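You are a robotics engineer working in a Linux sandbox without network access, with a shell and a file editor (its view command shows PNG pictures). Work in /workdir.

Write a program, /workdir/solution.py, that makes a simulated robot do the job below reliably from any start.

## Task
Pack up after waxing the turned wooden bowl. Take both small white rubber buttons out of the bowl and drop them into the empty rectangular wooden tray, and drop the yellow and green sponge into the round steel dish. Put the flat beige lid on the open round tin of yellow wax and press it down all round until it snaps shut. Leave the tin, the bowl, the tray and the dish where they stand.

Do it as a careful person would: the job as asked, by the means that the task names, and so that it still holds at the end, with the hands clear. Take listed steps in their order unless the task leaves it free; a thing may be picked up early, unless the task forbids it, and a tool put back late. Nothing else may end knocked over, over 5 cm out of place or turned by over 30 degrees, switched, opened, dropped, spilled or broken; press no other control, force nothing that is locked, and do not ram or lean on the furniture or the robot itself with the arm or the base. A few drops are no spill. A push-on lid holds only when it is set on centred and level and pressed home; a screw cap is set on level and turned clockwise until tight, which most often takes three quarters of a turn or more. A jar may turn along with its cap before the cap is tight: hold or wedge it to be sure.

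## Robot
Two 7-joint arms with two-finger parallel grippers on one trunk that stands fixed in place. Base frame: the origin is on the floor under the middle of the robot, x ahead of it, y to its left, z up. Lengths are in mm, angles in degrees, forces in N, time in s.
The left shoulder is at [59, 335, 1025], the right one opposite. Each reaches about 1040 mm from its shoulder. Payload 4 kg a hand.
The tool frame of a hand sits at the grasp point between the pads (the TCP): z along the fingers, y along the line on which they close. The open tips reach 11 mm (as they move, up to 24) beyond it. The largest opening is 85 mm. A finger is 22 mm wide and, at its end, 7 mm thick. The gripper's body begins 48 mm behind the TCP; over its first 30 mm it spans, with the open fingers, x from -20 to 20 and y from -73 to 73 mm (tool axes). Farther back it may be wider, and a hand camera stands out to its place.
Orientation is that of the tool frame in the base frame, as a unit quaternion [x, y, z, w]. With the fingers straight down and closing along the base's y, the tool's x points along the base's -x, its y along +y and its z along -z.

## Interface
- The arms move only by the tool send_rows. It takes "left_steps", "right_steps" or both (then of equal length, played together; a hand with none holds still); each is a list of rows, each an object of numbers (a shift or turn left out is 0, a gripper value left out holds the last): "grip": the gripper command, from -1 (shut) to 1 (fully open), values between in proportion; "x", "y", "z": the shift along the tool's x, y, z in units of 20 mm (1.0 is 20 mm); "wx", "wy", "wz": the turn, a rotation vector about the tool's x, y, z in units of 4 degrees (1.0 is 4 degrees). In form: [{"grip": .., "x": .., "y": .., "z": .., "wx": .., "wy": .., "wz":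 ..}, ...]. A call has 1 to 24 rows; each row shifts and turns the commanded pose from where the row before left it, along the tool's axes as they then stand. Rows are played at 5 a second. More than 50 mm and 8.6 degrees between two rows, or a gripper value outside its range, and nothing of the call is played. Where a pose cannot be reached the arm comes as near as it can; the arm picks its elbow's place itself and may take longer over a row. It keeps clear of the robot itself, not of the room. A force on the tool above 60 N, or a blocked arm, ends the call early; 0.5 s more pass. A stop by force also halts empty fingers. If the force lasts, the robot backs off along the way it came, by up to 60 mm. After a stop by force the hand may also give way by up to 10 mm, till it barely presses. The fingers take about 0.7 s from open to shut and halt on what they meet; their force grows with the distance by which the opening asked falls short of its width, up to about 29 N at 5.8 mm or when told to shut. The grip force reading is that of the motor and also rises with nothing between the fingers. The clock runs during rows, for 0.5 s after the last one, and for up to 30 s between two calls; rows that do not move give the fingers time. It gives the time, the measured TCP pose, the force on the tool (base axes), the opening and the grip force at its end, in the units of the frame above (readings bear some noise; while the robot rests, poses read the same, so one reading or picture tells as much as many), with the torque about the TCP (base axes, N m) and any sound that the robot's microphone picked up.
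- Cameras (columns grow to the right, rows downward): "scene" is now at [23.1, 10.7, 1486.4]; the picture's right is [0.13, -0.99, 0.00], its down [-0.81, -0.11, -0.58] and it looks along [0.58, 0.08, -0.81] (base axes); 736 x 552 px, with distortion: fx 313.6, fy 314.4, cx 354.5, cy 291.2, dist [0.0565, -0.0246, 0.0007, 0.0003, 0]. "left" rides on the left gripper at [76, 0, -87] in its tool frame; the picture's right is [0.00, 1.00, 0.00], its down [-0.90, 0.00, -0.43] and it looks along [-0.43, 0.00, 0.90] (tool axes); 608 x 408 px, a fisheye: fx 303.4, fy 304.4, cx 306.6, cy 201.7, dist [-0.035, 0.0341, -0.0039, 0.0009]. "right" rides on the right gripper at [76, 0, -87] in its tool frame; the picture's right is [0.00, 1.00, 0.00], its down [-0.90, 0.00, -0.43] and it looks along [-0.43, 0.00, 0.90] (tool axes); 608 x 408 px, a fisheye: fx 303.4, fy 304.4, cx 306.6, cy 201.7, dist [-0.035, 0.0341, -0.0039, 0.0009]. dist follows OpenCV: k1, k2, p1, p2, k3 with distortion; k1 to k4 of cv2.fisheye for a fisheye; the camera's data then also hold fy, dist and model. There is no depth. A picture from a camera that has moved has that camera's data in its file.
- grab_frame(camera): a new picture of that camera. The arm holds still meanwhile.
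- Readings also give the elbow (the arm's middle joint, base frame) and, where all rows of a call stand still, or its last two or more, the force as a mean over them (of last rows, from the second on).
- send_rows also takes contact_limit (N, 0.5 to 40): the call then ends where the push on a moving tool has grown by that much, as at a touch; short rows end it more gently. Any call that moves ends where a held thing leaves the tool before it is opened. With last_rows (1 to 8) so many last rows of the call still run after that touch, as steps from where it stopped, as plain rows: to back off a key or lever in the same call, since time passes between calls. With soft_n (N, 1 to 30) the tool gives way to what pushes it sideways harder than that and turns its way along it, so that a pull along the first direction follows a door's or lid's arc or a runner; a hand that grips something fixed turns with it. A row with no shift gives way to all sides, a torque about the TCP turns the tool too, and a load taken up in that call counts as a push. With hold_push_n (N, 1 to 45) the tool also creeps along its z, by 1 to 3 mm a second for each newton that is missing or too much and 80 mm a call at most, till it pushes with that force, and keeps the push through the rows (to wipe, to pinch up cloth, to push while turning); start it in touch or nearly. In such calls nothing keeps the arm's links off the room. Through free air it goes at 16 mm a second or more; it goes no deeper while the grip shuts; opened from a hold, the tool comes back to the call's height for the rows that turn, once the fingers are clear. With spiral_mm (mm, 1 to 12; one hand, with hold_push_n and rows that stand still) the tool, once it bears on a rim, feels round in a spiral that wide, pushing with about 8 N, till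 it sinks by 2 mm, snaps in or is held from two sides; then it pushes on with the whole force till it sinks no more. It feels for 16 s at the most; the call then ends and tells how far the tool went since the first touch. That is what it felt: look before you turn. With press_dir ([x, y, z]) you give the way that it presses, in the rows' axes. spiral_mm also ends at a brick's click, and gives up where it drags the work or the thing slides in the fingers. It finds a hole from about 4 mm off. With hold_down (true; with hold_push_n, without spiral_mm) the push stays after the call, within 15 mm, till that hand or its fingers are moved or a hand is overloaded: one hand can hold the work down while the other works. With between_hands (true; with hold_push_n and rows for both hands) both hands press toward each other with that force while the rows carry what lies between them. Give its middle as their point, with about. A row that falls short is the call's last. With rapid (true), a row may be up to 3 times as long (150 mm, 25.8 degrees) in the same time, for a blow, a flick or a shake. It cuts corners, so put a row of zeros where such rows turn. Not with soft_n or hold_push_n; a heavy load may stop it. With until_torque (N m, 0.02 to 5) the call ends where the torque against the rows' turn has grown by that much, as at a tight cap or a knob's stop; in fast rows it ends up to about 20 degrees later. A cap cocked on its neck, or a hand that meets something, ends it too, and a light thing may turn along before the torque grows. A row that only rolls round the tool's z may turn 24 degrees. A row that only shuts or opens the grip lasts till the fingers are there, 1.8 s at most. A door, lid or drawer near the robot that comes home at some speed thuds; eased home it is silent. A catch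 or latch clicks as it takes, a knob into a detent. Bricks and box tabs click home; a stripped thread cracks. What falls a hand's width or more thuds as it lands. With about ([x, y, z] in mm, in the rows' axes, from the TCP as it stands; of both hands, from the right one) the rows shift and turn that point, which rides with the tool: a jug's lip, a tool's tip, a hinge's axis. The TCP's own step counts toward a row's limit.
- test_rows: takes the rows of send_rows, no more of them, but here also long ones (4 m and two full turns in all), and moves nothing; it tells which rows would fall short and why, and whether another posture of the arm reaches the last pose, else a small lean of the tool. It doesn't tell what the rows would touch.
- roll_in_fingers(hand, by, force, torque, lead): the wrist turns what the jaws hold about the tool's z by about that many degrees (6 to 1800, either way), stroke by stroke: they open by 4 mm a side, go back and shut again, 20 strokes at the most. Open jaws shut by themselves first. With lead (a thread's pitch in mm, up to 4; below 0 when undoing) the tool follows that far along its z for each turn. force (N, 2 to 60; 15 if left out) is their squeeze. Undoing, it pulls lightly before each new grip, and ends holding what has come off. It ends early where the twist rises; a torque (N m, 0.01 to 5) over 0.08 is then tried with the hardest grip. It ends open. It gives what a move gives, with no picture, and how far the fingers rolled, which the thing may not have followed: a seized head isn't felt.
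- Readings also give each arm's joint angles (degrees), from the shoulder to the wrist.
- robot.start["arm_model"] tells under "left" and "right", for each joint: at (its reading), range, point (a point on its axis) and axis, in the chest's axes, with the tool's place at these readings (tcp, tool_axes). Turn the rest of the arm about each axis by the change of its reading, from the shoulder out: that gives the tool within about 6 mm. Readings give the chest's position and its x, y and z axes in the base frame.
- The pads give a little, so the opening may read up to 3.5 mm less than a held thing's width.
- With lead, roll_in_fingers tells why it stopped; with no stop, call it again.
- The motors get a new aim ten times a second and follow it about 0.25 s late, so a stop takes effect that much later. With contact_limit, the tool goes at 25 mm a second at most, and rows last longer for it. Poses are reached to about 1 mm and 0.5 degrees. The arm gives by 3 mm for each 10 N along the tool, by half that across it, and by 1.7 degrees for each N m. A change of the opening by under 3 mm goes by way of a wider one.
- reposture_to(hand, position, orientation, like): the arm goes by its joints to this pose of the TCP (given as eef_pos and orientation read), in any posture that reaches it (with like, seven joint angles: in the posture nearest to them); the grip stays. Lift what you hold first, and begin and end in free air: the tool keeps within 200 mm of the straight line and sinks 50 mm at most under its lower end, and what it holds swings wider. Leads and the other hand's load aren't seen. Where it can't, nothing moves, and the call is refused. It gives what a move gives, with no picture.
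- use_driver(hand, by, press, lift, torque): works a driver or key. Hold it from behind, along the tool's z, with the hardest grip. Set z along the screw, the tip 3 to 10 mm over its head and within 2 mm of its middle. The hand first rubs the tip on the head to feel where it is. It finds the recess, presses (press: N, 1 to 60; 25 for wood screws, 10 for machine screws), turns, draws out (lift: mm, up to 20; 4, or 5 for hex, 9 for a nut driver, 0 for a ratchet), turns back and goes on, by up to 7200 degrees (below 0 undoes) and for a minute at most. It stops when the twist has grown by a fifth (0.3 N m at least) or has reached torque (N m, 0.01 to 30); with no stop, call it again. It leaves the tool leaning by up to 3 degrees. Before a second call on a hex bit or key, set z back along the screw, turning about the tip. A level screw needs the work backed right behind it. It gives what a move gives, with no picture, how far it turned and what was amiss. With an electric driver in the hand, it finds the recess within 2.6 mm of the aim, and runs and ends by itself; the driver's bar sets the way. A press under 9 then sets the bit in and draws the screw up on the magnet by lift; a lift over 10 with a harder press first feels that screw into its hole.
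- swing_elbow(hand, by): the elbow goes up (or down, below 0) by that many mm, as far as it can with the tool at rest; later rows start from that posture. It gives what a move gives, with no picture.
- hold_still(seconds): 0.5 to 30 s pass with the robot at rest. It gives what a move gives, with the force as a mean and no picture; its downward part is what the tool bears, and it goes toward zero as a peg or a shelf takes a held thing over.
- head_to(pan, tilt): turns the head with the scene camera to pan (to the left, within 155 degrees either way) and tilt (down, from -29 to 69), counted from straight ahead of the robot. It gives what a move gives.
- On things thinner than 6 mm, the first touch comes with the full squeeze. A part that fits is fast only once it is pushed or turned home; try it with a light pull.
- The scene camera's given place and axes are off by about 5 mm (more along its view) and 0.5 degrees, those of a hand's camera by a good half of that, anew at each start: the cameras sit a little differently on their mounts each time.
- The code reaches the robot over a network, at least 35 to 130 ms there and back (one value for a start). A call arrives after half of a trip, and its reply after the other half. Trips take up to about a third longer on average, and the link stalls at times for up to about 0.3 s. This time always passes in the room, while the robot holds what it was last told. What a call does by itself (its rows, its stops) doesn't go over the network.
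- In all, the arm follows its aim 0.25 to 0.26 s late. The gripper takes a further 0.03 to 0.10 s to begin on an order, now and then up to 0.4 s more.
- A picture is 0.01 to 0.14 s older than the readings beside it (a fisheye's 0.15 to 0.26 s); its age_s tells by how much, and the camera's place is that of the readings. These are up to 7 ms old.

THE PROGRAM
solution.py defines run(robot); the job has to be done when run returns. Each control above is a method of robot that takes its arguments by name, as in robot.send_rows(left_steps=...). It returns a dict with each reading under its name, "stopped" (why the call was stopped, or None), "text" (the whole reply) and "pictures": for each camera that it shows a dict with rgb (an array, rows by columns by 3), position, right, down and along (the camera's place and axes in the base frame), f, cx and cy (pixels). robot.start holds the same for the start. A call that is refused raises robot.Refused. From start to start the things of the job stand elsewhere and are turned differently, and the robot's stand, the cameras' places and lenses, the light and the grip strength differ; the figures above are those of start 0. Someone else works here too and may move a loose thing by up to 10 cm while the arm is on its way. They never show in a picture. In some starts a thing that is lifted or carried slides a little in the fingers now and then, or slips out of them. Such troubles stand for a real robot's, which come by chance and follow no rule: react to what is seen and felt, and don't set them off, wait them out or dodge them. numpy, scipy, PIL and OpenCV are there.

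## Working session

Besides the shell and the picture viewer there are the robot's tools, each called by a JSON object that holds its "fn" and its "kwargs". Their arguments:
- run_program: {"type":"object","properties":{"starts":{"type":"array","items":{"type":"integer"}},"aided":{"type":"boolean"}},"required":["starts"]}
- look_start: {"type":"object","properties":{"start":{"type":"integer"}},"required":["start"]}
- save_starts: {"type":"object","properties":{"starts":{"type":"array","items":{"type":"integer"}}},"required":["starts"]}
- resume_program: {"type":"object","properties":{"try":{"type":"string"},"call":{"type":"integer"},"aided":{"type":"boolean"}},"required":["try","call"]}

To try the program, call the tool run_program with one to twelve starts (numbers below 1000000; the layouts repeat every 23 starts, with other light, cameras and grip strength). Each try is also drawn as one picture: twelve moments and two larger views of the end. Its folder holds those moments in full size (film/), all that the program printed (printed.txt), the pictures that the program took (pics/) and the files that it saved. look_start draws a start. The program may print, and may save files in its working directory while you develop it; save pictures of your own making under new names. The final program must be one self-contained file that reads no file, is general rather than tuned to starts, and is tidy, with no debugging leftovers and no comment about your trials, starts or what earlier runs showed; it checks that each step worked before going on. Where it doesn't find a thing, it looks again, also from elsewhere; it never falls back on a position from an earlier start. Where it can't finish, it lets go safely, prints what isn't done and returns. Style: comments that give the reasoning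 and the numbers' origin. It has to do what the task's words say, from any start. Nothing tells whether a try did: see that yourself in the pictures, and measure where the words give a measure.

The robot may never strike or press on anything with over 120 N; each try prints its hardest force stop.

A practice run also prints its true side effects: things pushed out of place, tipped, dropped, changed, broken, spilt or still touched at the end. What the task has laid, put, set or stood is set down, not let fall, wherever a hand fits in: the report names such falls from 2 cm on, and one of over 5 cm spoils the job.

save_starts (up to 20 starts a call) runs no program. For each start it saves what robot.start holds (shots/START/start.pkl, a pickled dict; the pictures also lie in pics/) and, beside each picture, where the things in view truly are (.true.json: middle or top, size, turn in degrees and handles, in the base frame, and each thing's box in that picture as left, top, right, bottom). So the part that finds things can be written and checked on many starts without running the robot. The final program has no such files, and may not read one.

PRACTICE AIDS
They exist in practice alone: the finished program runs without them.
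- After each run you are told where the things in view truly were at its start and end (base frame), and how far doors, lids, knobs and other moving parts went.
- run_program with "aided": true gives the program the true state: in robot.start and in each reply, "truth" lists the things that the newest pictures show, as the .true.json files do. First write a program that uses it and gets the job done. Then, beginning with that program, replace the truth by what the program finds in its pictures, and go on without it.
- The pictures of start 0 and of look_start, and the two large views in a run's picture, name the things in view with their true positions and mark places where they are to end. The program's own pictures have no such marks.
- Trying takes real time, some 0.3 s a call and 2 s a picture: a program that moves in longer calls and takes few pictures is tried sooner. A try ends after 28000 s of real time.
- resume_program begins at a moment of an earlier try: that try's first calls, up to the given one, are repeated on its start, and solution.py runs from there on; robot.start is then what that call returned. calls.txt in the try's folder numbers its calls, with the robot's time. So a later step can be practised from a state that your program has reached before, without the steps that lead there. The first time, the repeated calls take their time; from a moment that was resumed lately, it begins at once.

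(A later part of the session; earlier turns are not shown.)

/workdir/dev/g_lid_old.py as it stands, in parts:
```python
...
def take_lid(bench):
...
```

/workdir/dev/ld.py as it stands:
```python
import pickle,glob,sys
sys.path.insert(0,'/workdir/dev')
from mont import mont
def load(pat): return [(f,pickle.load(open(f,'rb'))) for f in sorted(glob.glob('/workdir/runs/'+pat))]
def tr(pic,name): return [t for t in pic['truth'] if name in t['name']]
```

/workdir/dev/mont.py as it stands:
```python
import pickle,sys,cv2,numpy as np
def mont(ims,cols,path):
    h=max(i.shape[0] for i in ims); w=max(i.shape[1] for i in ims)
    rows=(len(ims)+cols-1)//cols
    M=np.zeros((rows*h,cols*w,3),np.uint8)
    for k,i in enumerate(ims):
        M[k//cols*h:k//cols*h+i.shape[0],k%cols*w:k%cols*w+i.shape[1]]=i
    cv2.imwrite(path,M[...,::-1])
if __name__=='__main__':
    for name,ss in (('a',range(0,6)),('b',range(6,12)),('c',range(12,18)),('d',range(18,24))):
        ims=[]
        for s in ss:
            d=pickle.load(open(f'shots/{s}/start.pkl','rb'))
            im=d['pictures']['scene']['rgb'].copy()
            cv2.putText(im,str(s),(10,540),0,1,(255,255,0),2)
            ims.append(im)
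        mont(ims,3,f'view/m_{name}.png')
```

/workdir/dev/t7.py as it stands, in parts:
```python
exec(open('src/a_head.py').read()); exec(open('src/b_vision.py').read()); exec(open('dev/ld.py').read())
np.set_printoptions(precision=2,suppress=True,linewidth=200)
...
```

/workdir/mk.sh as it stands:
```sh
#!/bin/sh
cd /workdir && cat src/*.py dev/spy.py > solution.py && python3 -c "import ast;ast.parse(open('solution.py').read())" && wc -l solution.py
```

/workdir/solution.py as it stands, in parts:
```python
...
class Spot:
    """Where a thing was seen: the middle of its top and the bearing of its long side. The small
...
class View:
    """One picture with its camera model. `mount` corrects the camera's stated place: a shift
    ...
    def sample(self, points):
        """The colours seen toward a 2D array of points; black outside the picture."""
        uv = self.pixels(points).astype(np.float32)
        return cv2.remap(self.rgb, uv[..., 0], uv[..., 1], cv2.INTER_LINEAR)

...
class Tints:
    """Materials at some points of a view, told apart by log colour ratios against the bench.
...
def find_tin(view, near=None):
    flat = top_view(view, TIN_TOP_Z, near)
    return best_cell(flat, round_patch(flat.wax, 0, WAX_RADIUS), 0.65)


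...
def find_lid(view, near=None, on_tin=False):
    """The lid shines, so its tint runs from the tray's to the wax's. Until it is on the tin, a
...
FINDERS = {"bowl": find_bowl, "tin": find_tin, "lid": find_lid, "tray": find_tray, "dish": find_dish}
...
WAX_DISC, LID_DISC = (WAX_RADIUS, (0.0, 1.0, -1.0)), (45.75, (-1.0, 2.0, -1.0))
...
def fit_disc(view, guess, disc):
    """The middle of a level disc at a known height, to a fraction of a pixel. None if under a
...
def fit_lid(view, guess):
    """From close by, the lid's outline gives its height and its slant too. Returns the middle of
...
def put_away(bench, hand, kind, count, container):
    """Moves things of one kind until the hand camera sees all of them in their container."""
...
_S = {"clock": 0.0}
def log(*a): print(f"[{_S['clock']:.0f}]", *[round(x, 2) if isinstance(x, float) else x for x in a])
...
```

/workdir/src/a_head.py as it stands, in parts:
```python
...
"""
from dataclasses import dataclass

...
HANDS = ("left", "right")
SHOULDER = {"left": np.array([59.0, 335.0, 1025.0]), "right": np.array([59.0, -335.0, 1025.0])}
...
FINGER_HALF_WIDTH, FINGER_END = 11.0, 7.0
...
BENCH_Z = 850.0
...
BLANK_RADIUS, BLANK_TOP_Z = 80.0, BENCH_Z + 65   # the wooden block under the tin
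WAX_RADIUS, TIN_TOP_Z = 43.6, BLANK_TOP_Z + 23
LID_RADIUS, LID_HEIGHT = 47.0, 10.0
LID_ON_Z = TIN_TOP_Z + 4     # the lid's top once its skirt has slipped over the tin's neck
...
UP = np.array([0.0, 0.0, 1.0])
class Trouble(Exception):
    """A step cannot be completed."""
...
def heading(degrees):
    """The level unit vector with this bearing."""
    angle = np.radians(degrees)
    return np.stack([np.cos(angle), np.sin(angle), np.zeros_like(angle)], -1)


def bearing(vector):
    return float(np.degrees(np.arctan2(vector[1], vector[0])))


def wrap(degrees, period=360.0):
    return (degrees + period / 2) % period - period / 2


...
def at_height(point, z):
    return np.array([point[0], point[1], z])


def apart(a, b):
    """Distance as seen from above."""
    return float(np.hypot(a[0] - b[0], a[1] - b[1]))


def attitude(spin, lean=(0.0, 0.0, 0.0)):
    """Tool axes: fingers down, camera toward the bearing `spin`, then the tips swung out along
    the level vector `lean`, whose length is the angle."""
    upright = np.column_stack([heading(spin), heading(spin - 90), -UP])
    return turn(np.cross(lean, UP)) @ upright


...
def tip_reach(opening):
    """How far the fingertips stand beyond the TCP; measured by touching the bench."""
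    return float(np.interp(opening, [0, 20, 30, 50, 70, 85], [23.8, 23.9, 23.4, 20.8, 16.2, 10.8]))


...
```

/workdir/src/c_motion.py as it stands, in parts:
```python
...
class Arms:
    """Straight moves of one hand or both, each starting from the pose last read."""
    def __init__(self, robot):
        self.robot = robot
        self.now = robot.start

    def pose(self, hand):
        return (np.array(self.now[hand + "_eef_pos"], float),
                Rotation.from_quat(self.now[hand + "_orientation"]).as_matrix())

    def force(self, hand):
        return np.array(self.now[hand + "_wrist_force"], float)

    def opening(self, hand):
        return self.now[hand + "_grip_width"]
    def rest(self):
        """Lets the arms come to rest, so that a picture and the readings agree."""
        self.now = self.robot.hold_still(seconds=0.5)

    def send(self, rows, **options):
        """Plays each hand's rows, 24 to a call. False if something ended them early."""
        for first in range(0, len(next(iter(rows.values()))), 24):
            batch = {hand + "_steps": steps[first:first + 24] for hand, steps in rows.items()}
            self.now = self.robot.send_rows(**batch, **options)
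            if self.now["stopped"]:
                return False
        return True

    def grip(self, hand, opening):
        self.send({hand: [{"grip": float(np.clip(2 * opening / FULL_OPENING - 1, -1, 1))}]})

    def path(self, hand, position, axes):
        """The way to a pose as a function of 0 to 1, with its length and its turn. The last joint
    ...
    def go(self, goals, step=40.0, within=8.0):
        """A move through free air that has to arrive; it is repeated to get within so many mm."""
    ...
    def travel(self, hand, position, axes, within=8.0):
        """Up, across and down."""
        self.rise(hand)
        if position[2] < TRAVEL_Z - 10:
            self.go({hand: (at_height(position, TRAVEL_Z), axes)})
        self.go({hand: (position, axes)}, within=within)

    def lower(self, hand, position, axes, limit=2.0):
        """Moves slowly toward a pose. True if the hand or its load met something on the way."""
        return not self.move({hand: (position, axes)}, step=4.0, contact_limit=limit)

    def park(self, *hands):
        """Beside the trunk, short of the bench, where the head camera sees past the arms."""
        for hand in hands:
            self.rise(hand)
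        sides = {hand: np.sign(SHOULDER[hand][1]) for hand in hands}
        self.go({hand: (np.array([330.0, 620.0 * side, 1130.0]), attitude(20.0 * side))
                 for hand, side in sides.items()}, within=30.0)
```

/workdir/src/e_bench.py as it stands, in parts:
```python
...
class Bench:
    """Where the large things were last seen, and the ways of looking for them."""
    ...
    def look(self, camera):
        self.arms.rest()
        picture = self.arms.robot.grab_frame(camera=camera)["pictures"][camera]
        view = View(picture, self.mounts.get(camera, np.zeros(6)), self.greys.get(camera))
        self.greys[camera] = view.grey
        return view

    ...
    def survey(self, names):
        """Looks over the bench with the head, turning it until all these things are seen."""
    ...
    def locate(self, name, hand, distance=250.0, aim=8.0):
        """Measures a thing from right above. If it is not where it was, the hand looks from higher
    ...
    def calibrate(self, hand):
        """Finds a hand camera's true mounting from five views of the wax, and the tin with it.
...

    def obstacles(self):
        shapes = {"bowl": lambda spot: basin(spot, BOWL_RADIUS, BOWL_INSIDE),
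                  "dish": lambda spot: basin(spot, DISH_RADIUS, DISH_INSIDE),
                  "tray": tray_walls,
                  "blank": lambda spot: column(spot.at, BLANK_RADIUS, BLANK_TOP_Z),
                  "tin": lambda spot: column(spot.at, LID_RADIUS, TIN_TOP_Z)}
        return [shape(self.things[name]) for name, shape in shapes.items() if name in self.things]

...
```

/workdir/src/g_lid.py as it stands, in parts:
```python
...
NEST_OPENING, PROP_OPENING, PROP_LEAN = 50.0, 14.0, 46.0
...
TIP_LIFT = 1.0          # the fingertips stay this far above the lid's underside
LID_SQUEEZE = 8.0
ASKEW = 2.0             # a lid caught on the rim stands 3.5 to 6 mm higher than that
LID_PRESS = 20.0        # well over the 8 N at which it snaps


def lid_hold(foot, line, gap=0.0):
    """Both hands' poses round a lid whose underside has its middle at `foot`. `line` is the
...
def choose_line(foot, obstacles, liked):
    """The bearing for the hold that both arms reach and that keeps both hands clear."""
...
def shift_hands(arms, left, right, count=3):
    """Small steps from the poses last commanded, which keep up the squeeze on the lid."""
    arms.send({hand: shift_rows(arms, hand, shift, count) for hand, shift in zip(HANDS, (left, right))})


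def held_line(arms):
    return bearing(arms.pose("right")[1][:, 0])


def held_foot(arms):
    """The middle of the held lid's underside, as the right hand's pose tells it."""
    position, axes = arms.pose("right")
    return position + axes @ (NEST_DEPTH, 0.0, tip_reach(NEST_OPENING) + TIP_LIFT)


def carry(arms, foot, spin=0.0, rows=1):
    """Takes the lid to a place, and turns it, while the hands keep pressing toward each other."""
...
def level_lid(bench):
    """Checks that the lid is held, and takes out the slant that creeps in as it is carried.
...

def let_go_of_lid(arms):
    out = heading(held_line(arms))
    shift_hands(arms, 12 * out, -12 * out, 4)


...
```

```bash
cd /workdir; python3 - <<'E'
s=open('src/g_lid.py').read()
head=s[:s.index('def let_go_of_lid')]
head=head.replace("""ASKEW = 2.0             # a lid caught on the rim stands 3.5 to 6 mm higher than that
LID_PRESS = 20.0        # well over the 8 N at which it snaps
""","")
new='''def take_lid(bench, liked, lying=None):
    """Takes the lid between the hands, from the bench or, given the middle of its top and its
    slant as `lying`, from the tin."""
    arms = bench.arms
    if not lying:
        bench.locate("lid", "right")
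    top, uphill = lying or (bench.things["lid"].at, 0 * UP)
    foot = top - LID_HEIGHT * UP
    line = choose_line(foot, bench.obstacles(), liked)
    for hand, opening in (("right", NEST_OPENING), ("left", PROP_OPENING)):
        arms.grip(hand, opening)
        arms.travel(hand, *lid_hold(foot + 50 * UP, line, 7.0)[hand])
    if not lying:
        view = bench.look("right")
        spot = find_lid(view, foot)
        top = spot and fit_disc(view, spot.at, LID_DISC)
        log("line", line, "lid", foot, top, T("wax tin lid"))
        if top is None or apart(top, foot) > 12:
            raise Trouble("the lid has moved")
        foot = at_height(top, BENCH_Z)
    arms.go(lid_hold(foot + 16 * UP, line, 6.0), step=15.0, within=1.5)
    poses = lid_hold(foot, line, 1.5)
    for hand, (position, axes) in lid_hold(foot, line, 6.0).items():
        # The lid's side is only 10 mm high, so on the bench each hand feels for its own height.
        poses[hand][0][2] += uphill @ (position - foot) * 0.75
        if arms.lower(hand, at_height(position, poses[hand][0][2] - (0.0 if lying else 5.0)), axes):
            if arms.pose(hand)[0][2] > poses[hand][0][2] + 3:
                raise Trouble("something lies beside the lid")
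            poses[hand][0][2] = arms.pose(hand)[0][2] + TIP_LIFT
        log(hand, "touch", arms.pose(hand)[0] - position)
    arms.go(poses, step=3.0, within=1.0)
    carry(arms, held_foot(arms), rows=10)
    carry(arms, held_foot(arms) + 12 * UP, rows=4)
    level_lid(bench)


def bring_lid(bench):
    """Carries the lid over the tin. The left camera sees the wax past it from 80 mm up, or else
    from a step aside, and tells if the tin has been moved."""
    arms = bench.arms
    carry(arms, at_height(held_foot(arms), TIN_TOP_Z + 80))
    aside = 0.0
    for _ in range(5):
        level_lid(bench)
        tin = bench.things["tin"].at
        line = choose_line(tin, bench.obstacles(), 105.0)
        carry(arms, at_height(tin, TIN_TOP_Z + 80) - aside * heading(line), line - held_line(arms))
        view = bench.look("left")
        spot = find_tin(view, tin)
        seen = spot and fit_disc(view, at_height(spot.at, WAX_Z), WAX_DISC)
        log("wax", tin, spot and spot.at, seen, T("tin of"))
        if seen is not None and apart(seen, tin) > 3.5:     # the two arms disagree by up to 2 mm
            bench.things["tin"] = Spot(seen)
        elif seen is not None and not aside:
            return
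        aside = 90.0 if seen is None else 0.0
    raise Trouble("the tin is not under the lid")


def lay_lid(bench):
    """Centres the lid just over the tin by sight, and lowers it onto the neck."""
    arms = bench.arms
    aim = at_height(bench.things["tin"].at, TIN_TOP_Z + LID_HEIGHT + 3)
    level_lid(bench)
    carry(arms, aim + 2 * UP)
    for _ in range(5):
        miss = aim - level_lid(bench)
        if apart(miss, 0 * UP) < 0.5 and abs(miss[2]) < 1.5:
            break
        shift_hands(arms, miss, miss, 2 + int(np.linalg.norm(miss) / 5))
    down = (LID_ON_Z + 1 - aim[2]) * UP
    shift_hands(arms, down, down, 4)


def let_go_of_lid(bench, home):
    """Parts the hands and takes the left one away. A lid that is still held in the air is first
    taken back to `home`, where it was picked up."""
    arms = bench.arms
    if home is not None and fit_lid(bench.look("right"), held_foot(arms) + LID_HEIGHT * UP):
        foot, line = home
        if apart(held_foot(arms), foot) > 10:
            carry(arms, at_height(held_foot(arms), TIN_TOP_Z + 40))
            carry(arms, at_height(foot, TIN_TOP_Z + 40), line - held_line(arms))
        carry(arms, foot + 2 * UP)
    out = heading(held_line(arms))
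    shift_hands(arms, 12 * out, -12 * out, 4)
    shift_hands(arms, 40 * UP + 20 * out, 40 * UP)
    arms.park("left")


def inspect_lid(bench):
    """The middle of the top and the slant of a lid that lies on the tin, or None. The camera is
    40 mm off the lid's axis: enough to show the slant, too little to show the lid's side."""
    arms = bench.arms
    arms.grip("right", 0.0)
    axes = attitude(bearing(bench.things["tin"].at - SHOULDER["right"]))
    near = at_height(bench.things["tin"].at, LID_ON_Z)
    for _ in range(2):
        arms.travel("right", near - axes @ (45.0, 25.0, tip_reach(0) + 17), axes)
        view = bench.look("right")
        spot = find_lid(view, near, on_tin=True)
        if not spot or apart(spot.at, near) < 10:
            break
        near = spot.at
    seen = spot and fit_lid(view, spot.at + 2 * UP)
    log("inspect", spot and spot.at, seen and (seen[0], np.degrees(seen[1][:2])), T("tin"))
    # The open wax is smaller than the lid, so it seems to lie some 8 mm lower.
    return seen if seen and seen[0][2] > TIN_TOP_Z else None


def is_seated(lying):
    """A lid that is caught on the rim stands at least 2 mm higher, and mostly slants by 5 degrees."""
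    top, uphill = lying
    return top[2] < LID_ON_Z + 2.5 and np.linalg.norm(uphill) < np.radians(2.5)


def nudge_lid(arms, top, uphill):
    """A lid that misses the neck by a millimetre tips, with its low side hooked over the rim.
    Pushed from that side it drops on, and only then takes the tin along by a little. It tips
    further the more it is off: a millimetre of push for each degree is enough."""
    way, push = heading(bearing(uphill)), np.clip(np.degrees(np.linalg.norm(uphill)), 5.0, 10.0)
    front = bearing(top - SHOULDER["right"])
    axes = attitude(front + wrap(bearing(way) - front, 180))
    touch = at_height(top, TIN_TOP_Z - 4 + tip_reach(0)) - (LID_RADIUS + FINGER_HALF_WIDTH) * way
    arms.go({"right": (touch - 6 * way + 24 * UP, axes)}, step=20.0, within=2.0)
    if not arms.lower("right", touch - 6 * way, axes):
        arms.go({"right": (touch + push * way, axes)}, step=2.0)
        arms.go({"right": (touch - 4 * way, axes)}, step=4.0)
    arms.go({"right": (touch - 4 * way + 24 * UP, axes)}, step=12.0)


def seat_lid(bench):
    """Nudges the lid until it lies flat on the neck. Gives how it lies then, or None if it is
    not on the tin."""
    lying = inspect_lid(bench)
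    for _ in range(4):
        if not lying or is_seated(lying) or np.linalg.norm(lying[1]) < np.radians(2.5):
            break
        nudge_lid(bench.arms, *lying)
        lying = inspect_lid(bench)
    return lying


def press_lid(arms, top, force):
    """Presses with the shut fingers at six places round the lid, across and across as one does
    up a wheel, and then in its middle. 30 mm out, the fingers stay over the tin's foot."""
    axes = attitude(bearing(top - SHOULDER["right"]))
    for offset in [*(30.0 * heading(np.array([0.0, 180.0, 60.0, 240.0, 120.0, 300.0]))), 0 * UP]:
        over = top + offset + (tip_reach(0) + 6) * UP
        arms.go({"right": (over, axes)}, step=20.0)
        arms.send({"right": [{"z": 0.1}] + [{"z": 0.0}] * 9}, hold_push_n=force)
        log("  press", arms.pose("right")[0] - (0, 0, 23.8), arms.force("right"), arms.heard)
        arms.go({"right": (over, axes)}, step=4.0)


def close_tin(bench):
    """Puts the lid on, and presses until it has been heard to snap and is seen to lie flat."""
    arms = bench.arms
    lying = None
    for liked in (125.0, 105.0, 145.0, 90.0, 125.0):     # each try takes the lid from another side
        if not lying:
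            bench.measure_tin()
        home = None
        try:
            take_lid(bench, liked, lying)
            home = held_foot(arms) - 12 * UP, held_line(arms)
            bring_lid(bench)
            arms.heard.clear()
            lay_lid(bench)
            home = None
        except Trouble as trouble:
            print(f"Trying again with the lid: {trouble}.")
        let_go_of_lid(bench, home)
        lying = seat_lid(bench)
        for force in (18.0, 35.0):      # it snaps at about 8 N
            if lying and is_seated(lying):
                press_lid(arms, lying[0], force)
                lying = inspect_lid(bench)
                if lying and is_seated(lying) and "snap" in arms.heard:
                    return
        if lying and is_seated(lying):
            raise Trouble("the lid lies flat on the tin, but no snap was heard")
    raise Trouble("the lid is not on the tin")


def T(name):
    return [(t["centre"], t["tilt"]) for t in _S.get("truth", []) if name in t["name"]]
'''
open('src/g_lid.py','w').write(head+new)

s=open('src/c_motion.py').read()
s=s.replace('''        self.now = robot.start

''','''        self.now = robot.start
        self.heard = set()

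    def note(self, reply):
        self.now = reply
        for line in reply["text"].splitlines():
            if line.startswith("heard"):
                self.heard.update(re.findall(r"\\w+", line))

''',1)
s=s.replace("self.now = self.robot.hold_still(seconds=0.5)","self.note(self.robot.hold_still(seconds=0.5))")
s=s.replace("self.now = self.robot.send_rows(**batch, **options)","self.note(self.robot.send_rows(**batch, **options))")
open('src/c_motion.py','w').write(s)
s=open('src/a_head.py').read()
s=s.replace("from dataclasses import dataclass","import re\nfrom dataclasses import dataclass")
s=s.replace("WAX_RADIUS, TIN_TOP_Z = 43.6, BLANK_TOP_Z + 23\n","TIN_TOP_Z = BLANK_TOP_Z + 23\nWAX_RADIUS, WAX_Z = 43.7, TIN_TOP_Z + 1\n")
open('src/a_head.py','w').write(s)
s=open('src/e_bench.py').read()
s=s.replace('''    def obstacles(self):''','''    def measure_tin(self):
        """With the right camera, which will also centre the lid, so that its errors cancel."""
        view = self.locate("tin", "right", 170.0)
        centre = fit_disc(view, at_height(self.things["tin"].at, WAX_Z), WAX_DISC)
        log("tin", self.things["tin"].at, centre, T("tin of"))
        if centre is not None:
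            self.things["tin"] = Spot(centre)

    def obstacles(self):''')
open('src/e_bench.py','w').write(s)
E
cat > src/z_run.py <<'E'


def run(robot):
    arms = Arms(robot)
    bench = Bench(arms)
    arms.park(*HANDS)
    bench.survey(FINDERS)
    bench.calibrate("left")
    put_away(bench, "left", "button", 2, "tray")
    arms.park("left")
    bench.calibrate("right")
    put_away(bench, "right", "sponge", 1, "dish")
    close_tin(bench)
    arms.park(*HANDS)
E
./mk.sh; python3 -c "import ast;ast.parse(open('solution.py').read())"
```

```text
1229 solution.py
```

{"fn": "run_program", "kwargs": {"starts": [0,2,7], "aided": true}}

```text
start 0: the program ran to its end; ended at 357 s after 264 calls; force stops 0; side effects: none; picture: runs/019_start0/film.png
truly, at the start (base frame, mm): tin of beeswax polish middle [584.0, -123.0, 927.0], turned -99.0 degrees; rubber gripping button middle [678.0, 180.0, 874.0], turned -90.0 degrees; button tray middle [581.0, 534.0, 863.0], turned 89.0 degrees; rubber gripping button middle [722.0, 180.0, 874.0], turned -90.0 degrees; waxing sponge middle [700.0, 132.0, 870.0]; steel parts dish middle [771.0, -133.0, 873.0], turned -115.0 degrees; turned cherry bowl middle [700.0, 150.0, 882.0], turned -90.0 degrees; drilled plywood strip middle [550.0, -550.0, 858.0], turned -90.0 degrees; cherry bowl blank middle [580.0, -100.0, 882.0], turned -90.0 degrees
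truly, at the end (base frame, mm): tin of beeswax polish middle [538.0, -128.0, 927.0], turned -100.0 degrees; rubber gripping button middle [584.0, 563.0, 872.0], turned 8.0 degrees; button tray middle [581.0, 534.0, 863.0], turned 89.0 degrees; rubber gripping button middle [579.0, 506.0, 872.0], turned -118.0 degrees; waxing sponge middle [772.0, -133.0, 867.0]; steel parts dish middle [771.0, -133.0, 873.0], turned -115.0 degrees; drilled plywood strip middle [550.0, -550.0, 858.0], turned -90.0 degrees
truly, parts that move: tool drawer slides from 0 (shut) to 330 (open) mm: 0 at the start, 0 to 0 on the way, 0 at the end; press ram slides from 0 (shut) to 29 (open) mm: 0 at the start, 0 to 0 on the way, 0 at the end; fourth plywood jaw slides from 0 (shut) to 18 (open) mm: -0 at the start, -0 to -0 on the way, -0 at the end; third plywood jaw slides from 0 (shut) to 18 (open) mm: 0 at the start, 0 to 0 on the way, 0 at the end; slotted anvil plate turns from 0 (shut) to 270 (open) degrees: 0 at the start, 0 to 0 on the way, 0 at the end; second plywood jaw slides from 0 (shut) to 18 (open) mm: 0 at the start, 0 to 0 on the way, 0 at the end; first plywood jaw slides from 0 (shut) to 18 (open) mm: 0 at the start, 0 to 0 on the way, 0 at the end; fixings drawer slides from 0 (shut) to 330 (open) mm: 0 at the start, 0 to 0 on the way, 0 at the end
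. ] [-1.7  3.1] sag -5.12 dz 9.3 foot [ 583.9 -124.9 1000.1] [([585.0, -126.0, 1007.0], 3)]
[256]   held [ 585.9 -127.6 1008.6] [-0.3 -0.3] sag 0.38 dz 3.3 foot [ 584.1 -125.5 1000.2] [([585.0, -127.0, 1005.0], 1)]
[258]   held [ 586.  -127.4 1006.4] [-1.5  2.5] sag -4.2 dz 8.2 foot [ 583.9 -125.7  995.5] [([585.0, -126.0, 1002.0], 2)]
[260]   held [ 585.5 -127.4 1005. ] [-0.8  0.9] sag -1.56 dz 5.5 foot [ 583.7 -125.6  995.5] [([584.0, -126.0, 1001.0], 1)]
[262]   held [ 585.9 -128.5  989. ] [-1.8  3.4] sag -5.64 dz 9.9 foot [ 584.  -126.9  977.7] [([585.0, -127.0, 985.0], 3)]
[265]   held [ 585.9 -128.6  986.7] [-0.5  0. ] sag -0.23 dz 4.3 foot [ 584.1 -127.   977.9] [([585.0, -128.0, 983.0], 1)]
[267]   held [ 586.2 -127.4  976.8] [-1.5  2.5] sag -4.3 dz 8.7 foot [ 584.3 -125.3  965.9] [([585.0, -126.0, 973.0], 3)]
[269]   held [ 586.6 -127.8  974.6] [-0.2 -0.8] sag 1.07 dz 3.7 foot [ 584.6 -126.   965.9] [([585.0, -127.0, 971.0], 1)]
[272]   held [ 586.6 -126.9  963.8] [-1.4  1.6] sag -2.9 dz 7.8 foot [ 584.5 -124.9  953.2] [([585.0, -126.0, 960.0], 2)]
[274]   held [ 586.3 -127.1  962.6] [-0.4 -0.4] sag 0.49 dz 4.5 foot [ 584.3 -125.1  953.7] [([585.0, -126.0, 959.0], 1)]
[278] STOP 207 stopped in row 3 (right hand): the held thing left the tool; the commanded pose is now the measured one
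[294] inspect [ 582.5 -122.   942. ] (array([ 582.6, -118.8,  945.4]), array([ 1. , -7.4])) [([583.0, -124.0, 927.0], 0), ([582.0, -118.0, 942.0], 8)]
[309] inspect [ 584.5 -126.   942. ] (array([ 583.6, -126.6,  941. ]), array([-0.3, -0.3])) [([583.0, -125.0, 927.0], 0), ([583.0, -125.0, 937.0], 0)]
[314] HEARD 231 heard: snap
[314]   press [ 615.9 -125.1  940.2] [-1.9 -1.7 17.7] {'snap', 'heard'}
[318]   press [ 551.  -127.5  940.8] [-2.8 -1.9 18.4] {'snap', 'heard'}
[323]   press [ 599.9 -101.   940.7] [-3.1 -1.4 17.8] {'snap', 'heard'}
[328]   press [ 567.8 -153.5  940.6] [-3.8 -1.8 18.2] {'snap', 'heard'}
[333]   press [ 567.6 -100.8  940.4] [-5.  -2.  17.7] {'snap', 'heard'}
[338]   press [ 600.3 -152.7  940.6] [-2.7 -1.5 18.4] {'snap', 'heard'}
[342]   press [ 581.1 -126.5  940.8] [-3.6 -1.9 17.2] {'snap', 'heard'}
[348] MOVED tin of beeswax polish [ 583. -125.  927.] -> [ 538. -128.  927.] since 309.4 hands [788, 74]
[348] MOVED wax tin lid [ 583. -125.  937.] -> [ 538. -128.  936.] since 309.4 hands [786, 67]
[352] inspect [ 540.5 -128.   942. ] (array([ 538.2, -128.9,  939.6]), array([-0.3, -0.3])) [([538.0, -128.0, 927.0], 0), ([538.0, -128.0, 936.0], 0)]

start 2: the program crashed; ended at 58 s after 40 calls; force stops 0; side effects: none; picture: runs/019_start2/film.png
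truly, at the start (base frame, mm): tin of beeswax polish middle [645.0, -148.0, 927.0], turned 96.0 degrees; rubber gripping button middle [728.0, 130.0, 874.0], turned -90.0 degrees; button tray middle [641.0, 402.0, 863.0], turned 91.0 degrees; rubber gripping button middle [772.0, 130.0, 874.0], turned -90.0 degrees; waxing sponge middle [750.0, 82.0, 870.0]; steel parts dish middle [802.0, -113.0, 873.0], turned -90.0 degrees; cherry bowl blank middle [630.0, -150.0, 882.0], turned -90.0 degrees; wax tin lid middle [580.0, -340.0, 855.0], turned -90.0 degrees
truly, at the end (base frame, mm): tin of beeswax polish middle [645.0, -148.0, 927.0], turned 96.0 degrees; rubber gripping button middle [728.0, 130.0, 874.0], turned -90.0 degrees; button tray middle [641.0, 402.0, 863.0], turned 91.0 degrees; rubber gripping button middle [772.0, 130.0, 874.0], turned -90.0 degrees; waxing sponge middle [750.0, 82.0, 870.0]; steel parts dish middle [802.0, -113.0, 873.0], turned -90.0 degrees; cherry bowl blank middle [630.0, -150.0, 882.0], turned -90.0 degrees; wax tin lid middle [580.0, -340.0, 855.0], turned -90.0 degrees; turned cherry bowl middle [750.0, 100.0, 882.0], turned -90.0 degrees; tool drawer middle [679.0, 50.0, 719.0], slid to 0.0 (shut 0.0, open 330.0); drilled plywood strip middle [600.0, -600.0, 858.0], turned -90.0 degrees; drilled plywood strip middle [785.0, -400.0, 858.0], turned -94.0 degrees; third plywood jaw middle [959.0, 85.0, 935.0], slid to 0.0 (shut 0.0, open 18.0); fourth plywood jaw middle [1010.0, -37.0, 935.0], slid to -0.0 (shut 0.0, open 18.0); long chuck key middle [1046.0, -173.0, 859.0], turned -82.0 degrees
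truly, parts that move: tool drawer slides from 0 (shut) to 330 (open) mm: 0 at the start, 0 to 0 on the way, 0 at the end; third plywood jaw slides from 0 (shut) to 18 (open) mm: 0 at the start, 0 to 0 on the way, 0 at the end; fourth plywood jaw slides from 0 (shut) to 18 (open) mm: -0 at the start, -0 to -0 on the way, -0 at the end; press ram slides from 0 (shut) to 29 (open) mm: 0 at the start, 0 to 0 on the way, 0 at the end
Traceback (most recent call last):
  File "solution.py", line 1229, in run
    def run(robot): _run(_Spy(robot))
                    ~~~~^^^^^^^^^^^^^
  File "solution.py", line 1187, in run
    bench.calibrate("left")
    ~~~~~~~~~~~~~~~^^^^^^^^
  File "solution.py", line 751, in calibrate
    raise Trouble("the tin cannot be measured")
<run_path>.Trouble: the tin cannot be measured

start 7: the program ran to its end; ended at 338 s after 233 calls; force stops 0; side effects: none; picture: runs/019_start7/film.png
truly, at the start (base frame, mm): tin of beeswax polish middle [601.0, -139.0, 927.0], turned 73.0 degrees; rubber gripping button middle [678.0, 130.0, 874.0], turned -90.0 degrees; button tray middle [559.0, 512.0, 863.0], turned 49.0 degrees; rubber gripping button middle [722.0, 130.0, 874.0], turned -90.0 degrees; waxing sponge middle [700.0, 82.0, 870.0]; steel parts dish middle [780.0, -170.0, 873.0], turned -90.0 degrees; cherry bowl blank middle [580.0, -150.0, 882.0], turned -90.0 degrees; wax tin lid middle [530.0, -340.0, 855.0], turned -90.0 degrees; drilled plywood strip middle [735.0, -400.0, 858.0], turned -94.0 degrees; turned cherry bowl middle [700.0, 100.0, 882.0], turned -90.0 degrees
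truly, at the end (base frame, mm): tin of beeswax polish middle [561.0, -149.0, 927.0], turned 74.0 degrees; rubber gripping button middle [538.0, 492.0, 872.0], turned -3.0 degrees; button tray middle [560.0, 512.0, 863.0], turned 49.0 degrees; rubber gripping button middle [577.0, 534.0, 872.0], turned 4.0 degrees; waxing sponge middle [778.0, -172.0, 867.0]; steel parts dish middle [780.0, -170.0, 873.0], turned -90.0 degrees; drilled plywood strip middle [550.0, -600.0, 858.0], turned -90.0 degrees
truly, parts that move: tool drawer slides from 0 (shut) to 330 (open) mm: 0 at the start, 0 to 0 on the way, 0 at the end; third plywood jaw slides from 0 (shut) to 18 (open) mm: 0 at the start, 0 to 0 on the way, 0 at the end; fourth plywood jaw slides from 0 (shut) to 18 (open) mm: -0 at the start, -0 to -0 on the way, -0 at the end; press ram slides from 0 (shut) to 29 (open) mm: 0 at the start, 0 to 0 on the way, 0 at the end; second plywood jaw slides from 0 (shut) to 18 (open) mm: 0 at the start, 0 to 0 on the way, 0 at the end; fixings drawer slides from 0 (shut) to 330 (open) mm: 0 at the start, 0 to 0 on the way, 0 at the end; drill stop button slides from 0 (shut) to 3 (open) mm: -0 at the start, -0 to -0 on the way, -0 at the end; drill spindle turns from 0 (shut) to 360 (open) degrees: 0 at the start, 0 to 0 on the way, 0 at the end
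230] line 125.0 lid [ 530. -340.  850.] [ 531.1 -340.   860. ] [([530.0, -340.0, 855.0], 0)]
[236] left touch [ 0.6  0.5 -1.9]
[237] right touch [ 0.2  0.4 -0.6]
[244]   held [ 531.  -339.4  869.6] [ 1.7 -2.5] sag 4.53 dz -0.7 foot [ 529.3 -338.7  862.9] [([530.0, -340.0, 866.0], 4)]
[246]   held [ 531.1 -339.6  871.8] [-0.1  0.5] sag -0.62 dz 4.3 foot [ 529.4 -338.7  863. ] [([530.0, -340.0, 868.0], 0)]
[251]   held [ 531.7 -340.2 1027.2] [-0.3  1.5] sag -2.1 dz 5.6 foot [ 530.1 -339.1 1017.5] [([531.0, -340.0, 1023.0], 1)]
[254]   held [ 531.8 -340.1 1026.3] [0.4 0.1] sag 0.22 dz 3.8 foot [ 530.2 -339.3 1017.6] [([531.0, -340.0, 1022.0], 1)]
[260] MOVED wax tin lid [ 531. -340. 1022.] -> [ 602. -140. 1023.] since 253.6 hands [263, 174]
[260] wax [ 601.6 -138.6  939. ] [ 599.6 -138.6  938. ] [ 600.  -138.8  939. ] [([601.0, -139.0, 927.0], 0)]
[261]   held [ 602.3 -139.8 1026.3] [ 1.2 -2.3] sag 3.81 dz -0.3 foot [ 601.3 -138.8 1019.6] [([602.0, -140.0, 1023.0], 3)]
[264]   held [ 601.9 -139.9 1028.2] [0.7 0.6] sag -0.58 dz 4.4 foot [ 600.9 -138.9 1019.3] [([601.0, -140.0, 1024.0], 0)]
[267]   held [ 602.2 -139.6  962.5] [0.3 1. ] sag -1.31 dz 4.7 foot [ 601.  -138.2  953. ] [([601.0, -139.0, 958.0], 0)]
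[270]   held [ 600.6 -138.1  951.2] [0.2 0.9] sag -1.27 dz 5.3 foot [ 599.5 -137.   941.5] [([600.0, -138.0, 947.0], 0)]
[272]   held [ 601.8 -138.6  950.6] [0.1 1.1] sag -1.52 dz 5.5 foot [ 600.6 -137.4  940.9] [([601.0, -139.0, 947.0], 0)]
[290] inspect [ 601.6 -136.6  942. ] (array([ 601. , -137.1,  941.6]), array([-0.1, -0.4])) [([600.0, -138.0, 927.0], 0), ([600.0, -138.0, 937.0], 0)]
[294] HEARD 201 heard: snap
[294]   press [ 632.5 -136.1  940.4] [-3.4 -0.8 18.6] {'heard', 'snap'}
[299]   press [ 570.3 -137.1  940.7] [-3.  -0.5 17.5] {'heard', 'snap'}
[304]   press [ 616.8 -111.6  940.7] [-3.5 -2.2 17.6] {'heard', 'snap'}
[309]   press [ 584.7 -162.7  940.6] [-3.2 -1.3 18.8] {'heard', 'snap'}
[314]   press [ 587.  -110.9  940.9] [-3.5 -2.1 18.3] {'heard', 'snap'}
[319]   press [ 615.7 -164.4  940.6] [-1.6 -1.5 17.8] {'heard', 'snap'}
[324]   press [ 601.5 -135.2  940.9] [-3.5 -1.2 18.9] {'heard', 'snap'}
[329] MOVED tin of beeswax polish [ 600. -138.  927.] -> [ 561. -149.  927.] since 289.5 hands [829, 75]
[329] MOVED wax tin lid [ 600. -138.  937.] -> [ 561. -149.  936.] since 289.5 hands [827, 68]
[333] inspect [ 563.6 -148.6  942. ] (array([ 561.7, -148.4,  940.4]), array([ 0.3, -0.6])) [([561.0, -149.0, 927.0], 0), ([561.0, -149.0, 936.0], 0)]
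```

```bash
cd /workdir; sed 's/array//g' runs/019_start0/printed.txt | cut -c1-190 | head -48; sed -n '195,233p' runs/019_start7/calls.txt | tr '\n' ';'; python3 - <<'E'
import sys; sys.path.insert(0,'dev')
exec(open('dev/ld.py').read())
mont([p['rgb'] for f,p in load('019_start2/snap*left.pkl')][:8],4,'view/a.png')
E
```

```text
[43] plan 4.55 [721.6 179.7 888.9] (46.807763762623324, ([0., 0., 0.])) 37.0 [721.6 179.7 891. ] (19.0, 19.0, 34.0)
[58] at [ 0.1 -0.4  1.2] [ 0.4 -0.4  0. ]
[59] gripped 18.2 [0.  0.5 0. ]
[74] set True [-0.4  0.6 -1. ] (18.00750489472789, ([0., 0., 0.])) 18.2
[84] there [(([578.3, 505.9, 889. ]), 34.0)]
[92] plan 5.25 [678.7 178.3 889.8] (-74.07895355323225, ([-1.4,  4.8,  0. ])) 37.0 [678.3 179.7 891. ] (19.0, 19.0, 34.0)
[106] at [-1.7 -0.5  0.2] [-0.4 -0.2  0.6]
[107] gripped 18.5 [-0.5  0.1  0.2]
[120] set True [ 1.2 -0.1 -4.5] (23.60286683888532, ([-4.6, -2. ,  0. ])) 18.5
[129] there [(([578.2, 506. , 889. ]), 34.0), (([583.8, 562.7, 889. ]), 34.0)]
[163] plan 4.15 [700.  124.5 889.6] (86.02485107606356, ([ 2.1, 29.9,  0. ])) 58.0 [700.5 131.5 883. ] (54.0, 40.0, 26.0)
[173] at [ 0.3 -0.4 -0.9] [0.7 0.8 0.2]
[175] gripped 9.8 [-1.1 -1.3  3.9]
[187] set True [ 2.4 -0.1  8.1] (15.785620019731589, ([28.9,  8.2,  0. ])) 4.9
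[196] there [(([ 771.8, -133.4,  880. ]), 26.0)]
[200] tin [ 584.4 -123.9  938. ] [ 584.5 -124.   939. ] [([584.0, -123.0, 927.0], 0)]
[219] line 125.0 lid [ 530. -290.  850.] [ 530.7 -290.9  860. ] [([530.0, -290.0, 855.0], 0)]
[229] left touch [-0.4 -2.1 -1.7]
[231] right touch [-0.4  1.  -0.8]
[237]   held [ 532.3 -292.9  870.1] [ 1.1 -1.7] sag 3.11 dz 0.8 foot [ 530.3 -291.6  863.6] [([531.0, -292.0, 867.0], 2)]
[240]   held [ 532.6 -293.4  871.6] [-0.3  0.2] sag -0.53 dz 4.1 foot [ 530.5 -291.8  863.5] [([531.0, -293.0, 868.0], 0)]
[244]   held [ 532.5 -293.8 1026.5] [0.1 0.1] sag -0.03 dz 4.4 foot [ 530.8 -292.3 1018. ] [([531.0, -293.0, 1023.0], 0)]
[250] MOVED wax tin lid [ 531. -293. 1023.] -> [ 584. -126. 1023.] since 244.5 hands [227, 137]
[250] wax [ 584.5 -124.   939. ] [ 584.5 -122.   938. ] [ 584.6 -122.6  939. ] [([584.0, -123.0, 927.0], 0)]
[251]   held [ 585.2 -126.4 1027.1] [ 0.1 -1.2] sag 1.84 dz 2.0 foot [ 583.3 -124.6 1019.6] [([584.0, -126.0, 1023.0], 2)]
[253]   held [ 586.  -127.1 1011. ] [-1.7  3.1] sag -5.12 dz 9.3 foot [ 583.9 -124.9 1000.1] [([585.0, -126.0, 1007.0], 3)]
[256]   held [ 585.9 -127.6 1008.6] [-0.3 -0.3] sag 0.38 dz 3.3 foot [ 584.1 -125.5 1000.2] [([585.0, -127.0, 1005.0], 1)]
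[258]   held [ 586.  -127.4 1006.4] [-1.5  2.5] sag -4.2 dz 8.2 foot [ 583.9 -125.7  995.5] [([585.0, -126.0, 1002.0], 2)]
[260]   held [ 585.5 -127.4 1005. ] [-0.8  0.9] sag -1.56 dz 5.5 foot [ 583.7 -125.6  995.5] [([584.0, -126.0, 1001.0], 1)]
[262]   held [ 585.9 -128.5  989. ] [-1.8  3.4] sag -5.64 dz 9.9 foot [ 584.  -126.9  977.7] [([585.0, -127.0, 985.0], 3)]
[265]   held [ 585.9 -128.6  986.7] [-0.5  0. ] sag -0.23 dz 4.3 foot [ 584.1 -127.   977.9] [([585.0, -128.0, 983.0], 1)]
[267]   held [ 586.2 -127.4  976.8] [-1.5  2.5] sag -4.3 dz 8.7 foot [ 584.3 -125.3  965.9] [([585.0, -126.0, 973.0], 3)]
[269]   held [ 586.6 -127.8  974.6] [-0.2 -0.8] sag 1.07 dz 3.7 foot [ 584.6 -126.   965.9] [([585.0, -127.0, 971.0], 1)]
[272]   held [ 586.6 -126.9  963.8] [-1.4  1.6] sag -2.9 dz 7.8 foot [ 584.5 -124.9  953.2] [([585.0, -126.0, 960.0], 2)]
[274]   held [ 586.3 -127.1  962.6] [-0.4 -0.4] sag 0.49 dz 4.5 foot [ 584.3 -125.1  953.7] [([585.0, -126.0, 959.0], 1)]
[278] STOP 207 stopped in row 3 (right hand): the held thing left the tool; the commanded pose is now the measured one
[294] inspect [ 582.5 -122.   942. ] (([ 582.6, -118.8,  945.4]), ([ 1. , -7.4])) [([583.0, -124.0, 927.0], 0), ([582.0, -118.0, 942.0], 8)]
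[309] inspect [ 584.5 -126.   942. ] (([ 583.6, -126.6,  941. ]), ([-0.3, -0.3])) [([583.0, -125.0, 927.0], 0), ([583.0, -125.0, 937.0], 0)]
[314] HEARD 231 heard: snap
[314]   press [ 615.9 -125.1  940.2] [-1.9 -1.7 17.7] {'snap', 'heard'}
[318]   press [ 551.  -127.5  940.8] [-2.8 -1.9 18.4] {'snap', 'heard'}
[323]   press [ 599.9 -101.   940.7] [-3.1 -1.4 17.8] {'snap', 'heard'}
[328]   press [ 567.8 -153.5  940.6] [-3.8 -1.8 18.2] {'snap', 'heard'}
[333]   press [ 567.6 -100.8  940.4] [-5.  -2.  17.7] {'snap', 'heard'}
[338]   press [ 600.3 -152.7  940.6] [-2.7 -1.5 18.4] {'snap', 'heard'}
[342]   press [ 581.1 -126.5  940.8] [-3.6 -1.9 17.2] {'snap', 'heard'}
[348] MOVED tin of beeswax polish [ 583. -125.  927.] -> [ 538. -128.  927.] since 309.4 hands [788, 74]
[348] MOVED wax tin lid [ 583. -125.  937.] -> [ 538. -128.  936.] since 309.4 hands [786, 67]
195 284.8 s send_rows;196 287.6 s send_rows;197 288.4 s send_rows;198 289.5 s hold_still;199 289.6 s grab_frame;200 291.3 s send_rows;201 293.9 s send_rows;202 294.9 s send_rows;203 296.5 s send_rows;204 299.1 s send_rows;205 300.1 s send_rows;206 301.4 s send_rows;207 304.0 s send_rows;208 305.0 s send_rows;209 306.4 s send_rows;210 309.0 s send_rows;211 310.0 s send_rows;212 311.4 s send_rows;213 314.0 s send_rows;214 315.0 s send_rows;215 316.2 s send_rows;216 318.8 s send_rows;217 319.8 s send_rows;218 320.9 s send_rows;219 323.5 s send_rows;220 324.5 s send_rows;221 325.3 s send_rows;222 326.3 s send_rows;223 327.3 s send_rows;224 328.1 s send_rows;225 329.2 s hold_still;226 329.4 s grab_frame;227 330.2 s send_rows;228 331.0 s send_rows;229 331.8 s send_rows;230 332.9 s hold_still;231 333.0 s grab_frame;232 333.9 s send_rows;233 338.1 s send_rows;
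```

View /workdir/view/a.png

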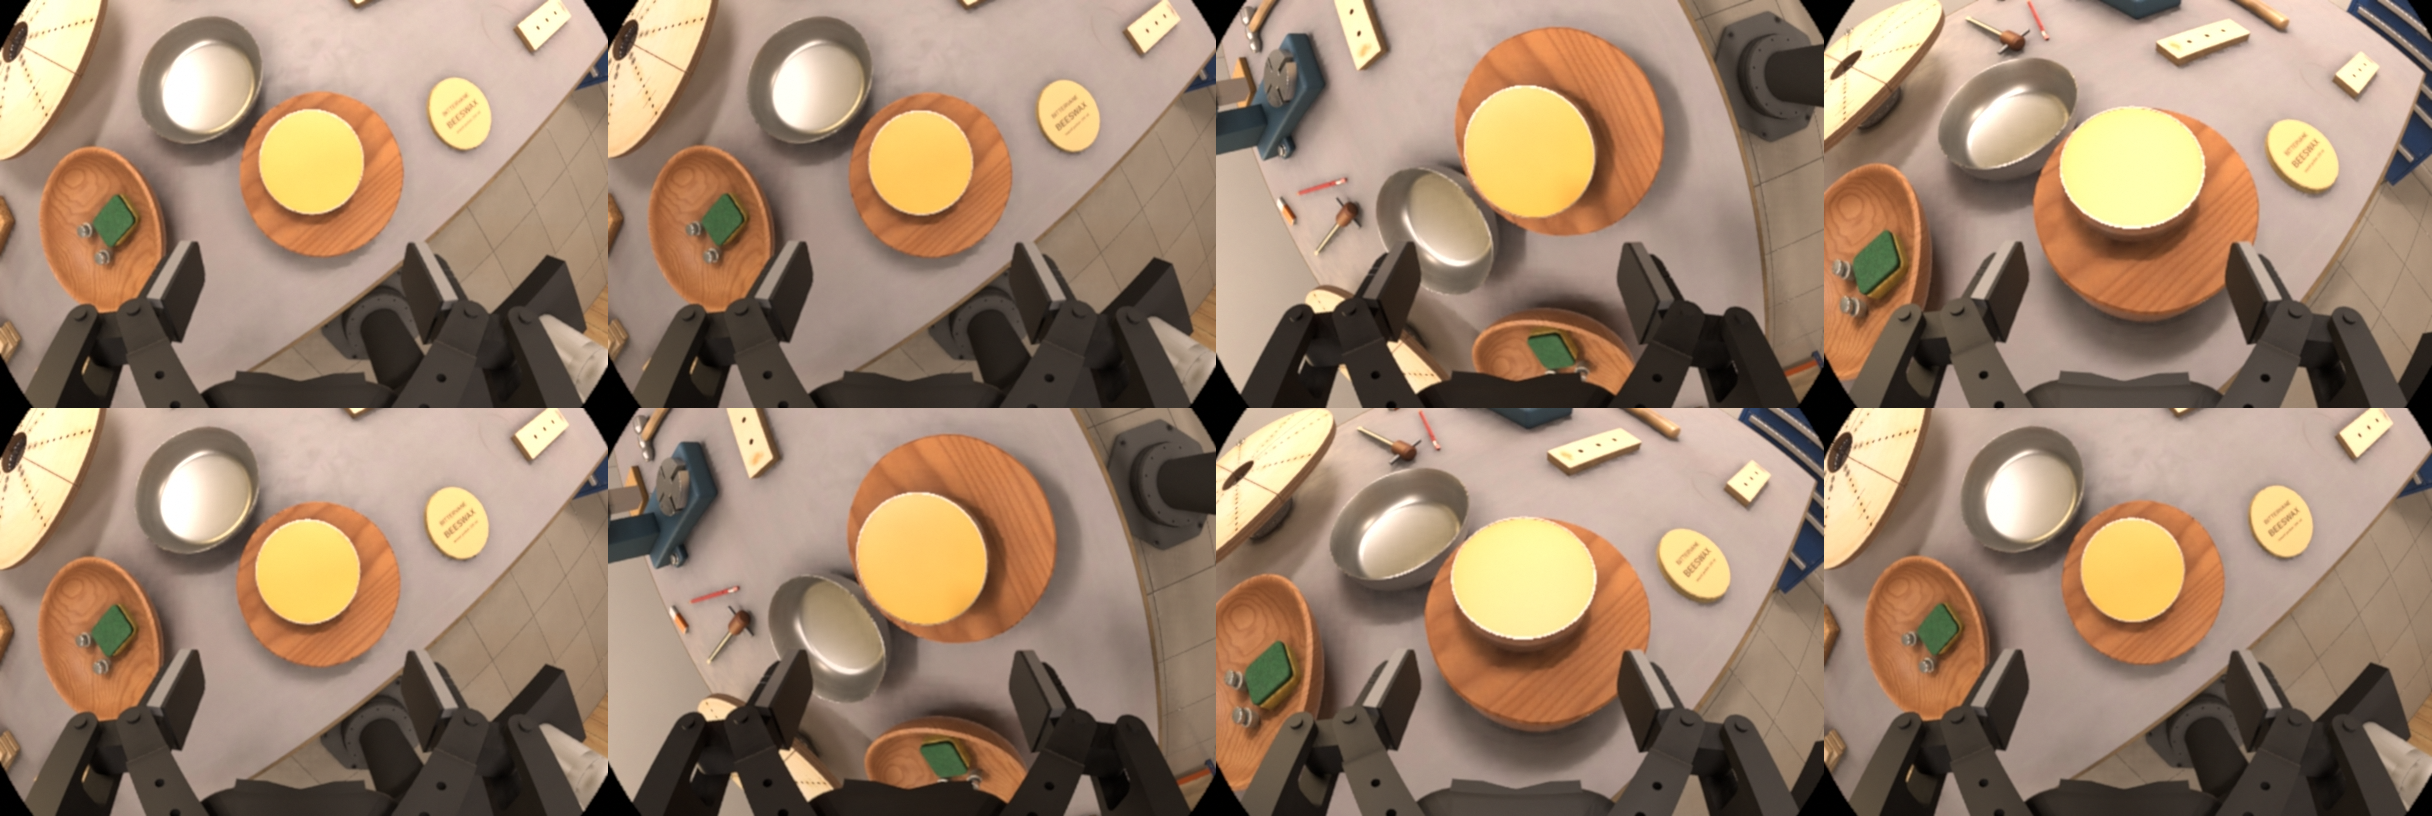

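```bash
cd /workdir; cat > dev/t14.py <<'E'
for f in 'a_head b_vision'.split(): exec(open(f'src/{f}.py').read())
exec(open('dev/ld.py').read())
np.set_printoptions(precision=2,suppress=True,linewidth=200)
for f,p in load('019_start2/snap*left.pkl')[:8]:
    v=View(p); c=np.array([645,-148,939.]); t=Tints(v,c[None,None]); print(v.sample(c[None,None]),v.grey,t.red,t.yellow,t.light,bool(find_tin(v,c)),fit_disc(v,c,WAX_DISC))
E
python3 dev/t14.py; grep -n " 25[0-3]\.[0-9] s" runs/019_start0/calls.txt
cat > dev/e11.py <<'E'


def run(robot):
    arms = Arms(robot); bench = Bench(arms)
    top = np.array([601., -137.1, 941.6]); axes = attitude(bearing(top - SHOULDER["right"]))
    def st(w): log(w, arms.pose("right")[0] - (0, 0, 23.8), arms.force("right"), [l for l in arms.now["text"].split("\n") if not l.startswith(("left", "right_", "clock", "chest", "head"))])
    for offset in [*(30.0 * heading(np.array([0.0, 180.0, 60.0])))]:
        over = top + offset + (tip_reach(0) + 6) * UP
        arms.go({"right": (over, axes)}, step=20.0); st("over"); bench.look("right"); log(T("tin of"))
        arms.send({"right": [{"z": 0.1}] + [{"z": 0.0}] * 9}, hold_push_n=18); st("press"); bench.look("right"); st("rest"); log(T("tin of"))
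        arms.go({"right": (over, axes)}, step=4.0); st("up"); bench.look("right"); log(T("tin of"))
E
cat src/[a-g]*.py dev/e11.py dev/spy.py > solution.py
```

```text
[[[254.05 226.   114.81]]] [189.91 166.53 154.  ] [[-0.01]] [[0.59]] [[0.31]] False [ 649.91 -147.65  939.  ]
[[[254.32 200.33  95.02]]] [169.73 148.76 137.49] [[0.11]] [[0.66]] [[0.3]] True [ 649.83 -147.52  939.  ]
[[[254.81 217.41 110.81]]] [191.01 167.91 155.24] [[0.03]] [[0.59]] [[0.26]] True [ 646.75 -150.77  939.  ]
[[[254.75 254.75 178.13]]] [216.75 191.   177.94] [[-0.13]] [[0.29]] [[0.29]] False [ 650.12 -148.3   939.  ]
[[[254.89 215.89 103.98]]] [181.93 159.35 147.54] [[0.03]] [[0.65]] [[0.31]] True [ 649.88 -147.7   939.  ]
[[[255.   201.58 102.94]]] [176.72 155.41 143.44] [[0.11]] [[0.59]] [[0.27]] True [ 646.67 -150.78  939.  ]
[[[255.   246.28 166.72]]] [203.53 179.15 166.88] [[-0.09]] [[0.32]] [[0.32]] False [ 650.22 -148.09  939.  ]
[[[254.53 206.03 100.03]]] [173.22 151.75 140.34] [[0.08]] [[0.64]] [[0.31]] True [ 650.01 -147.73  939.  ]
173:173 251.1 s hold_still
174:174 251.1 s grab_frame
175:175 252.1 s send_rows
176:176 253.2 s hold_still
177:177 253.2 s grab_frame
```

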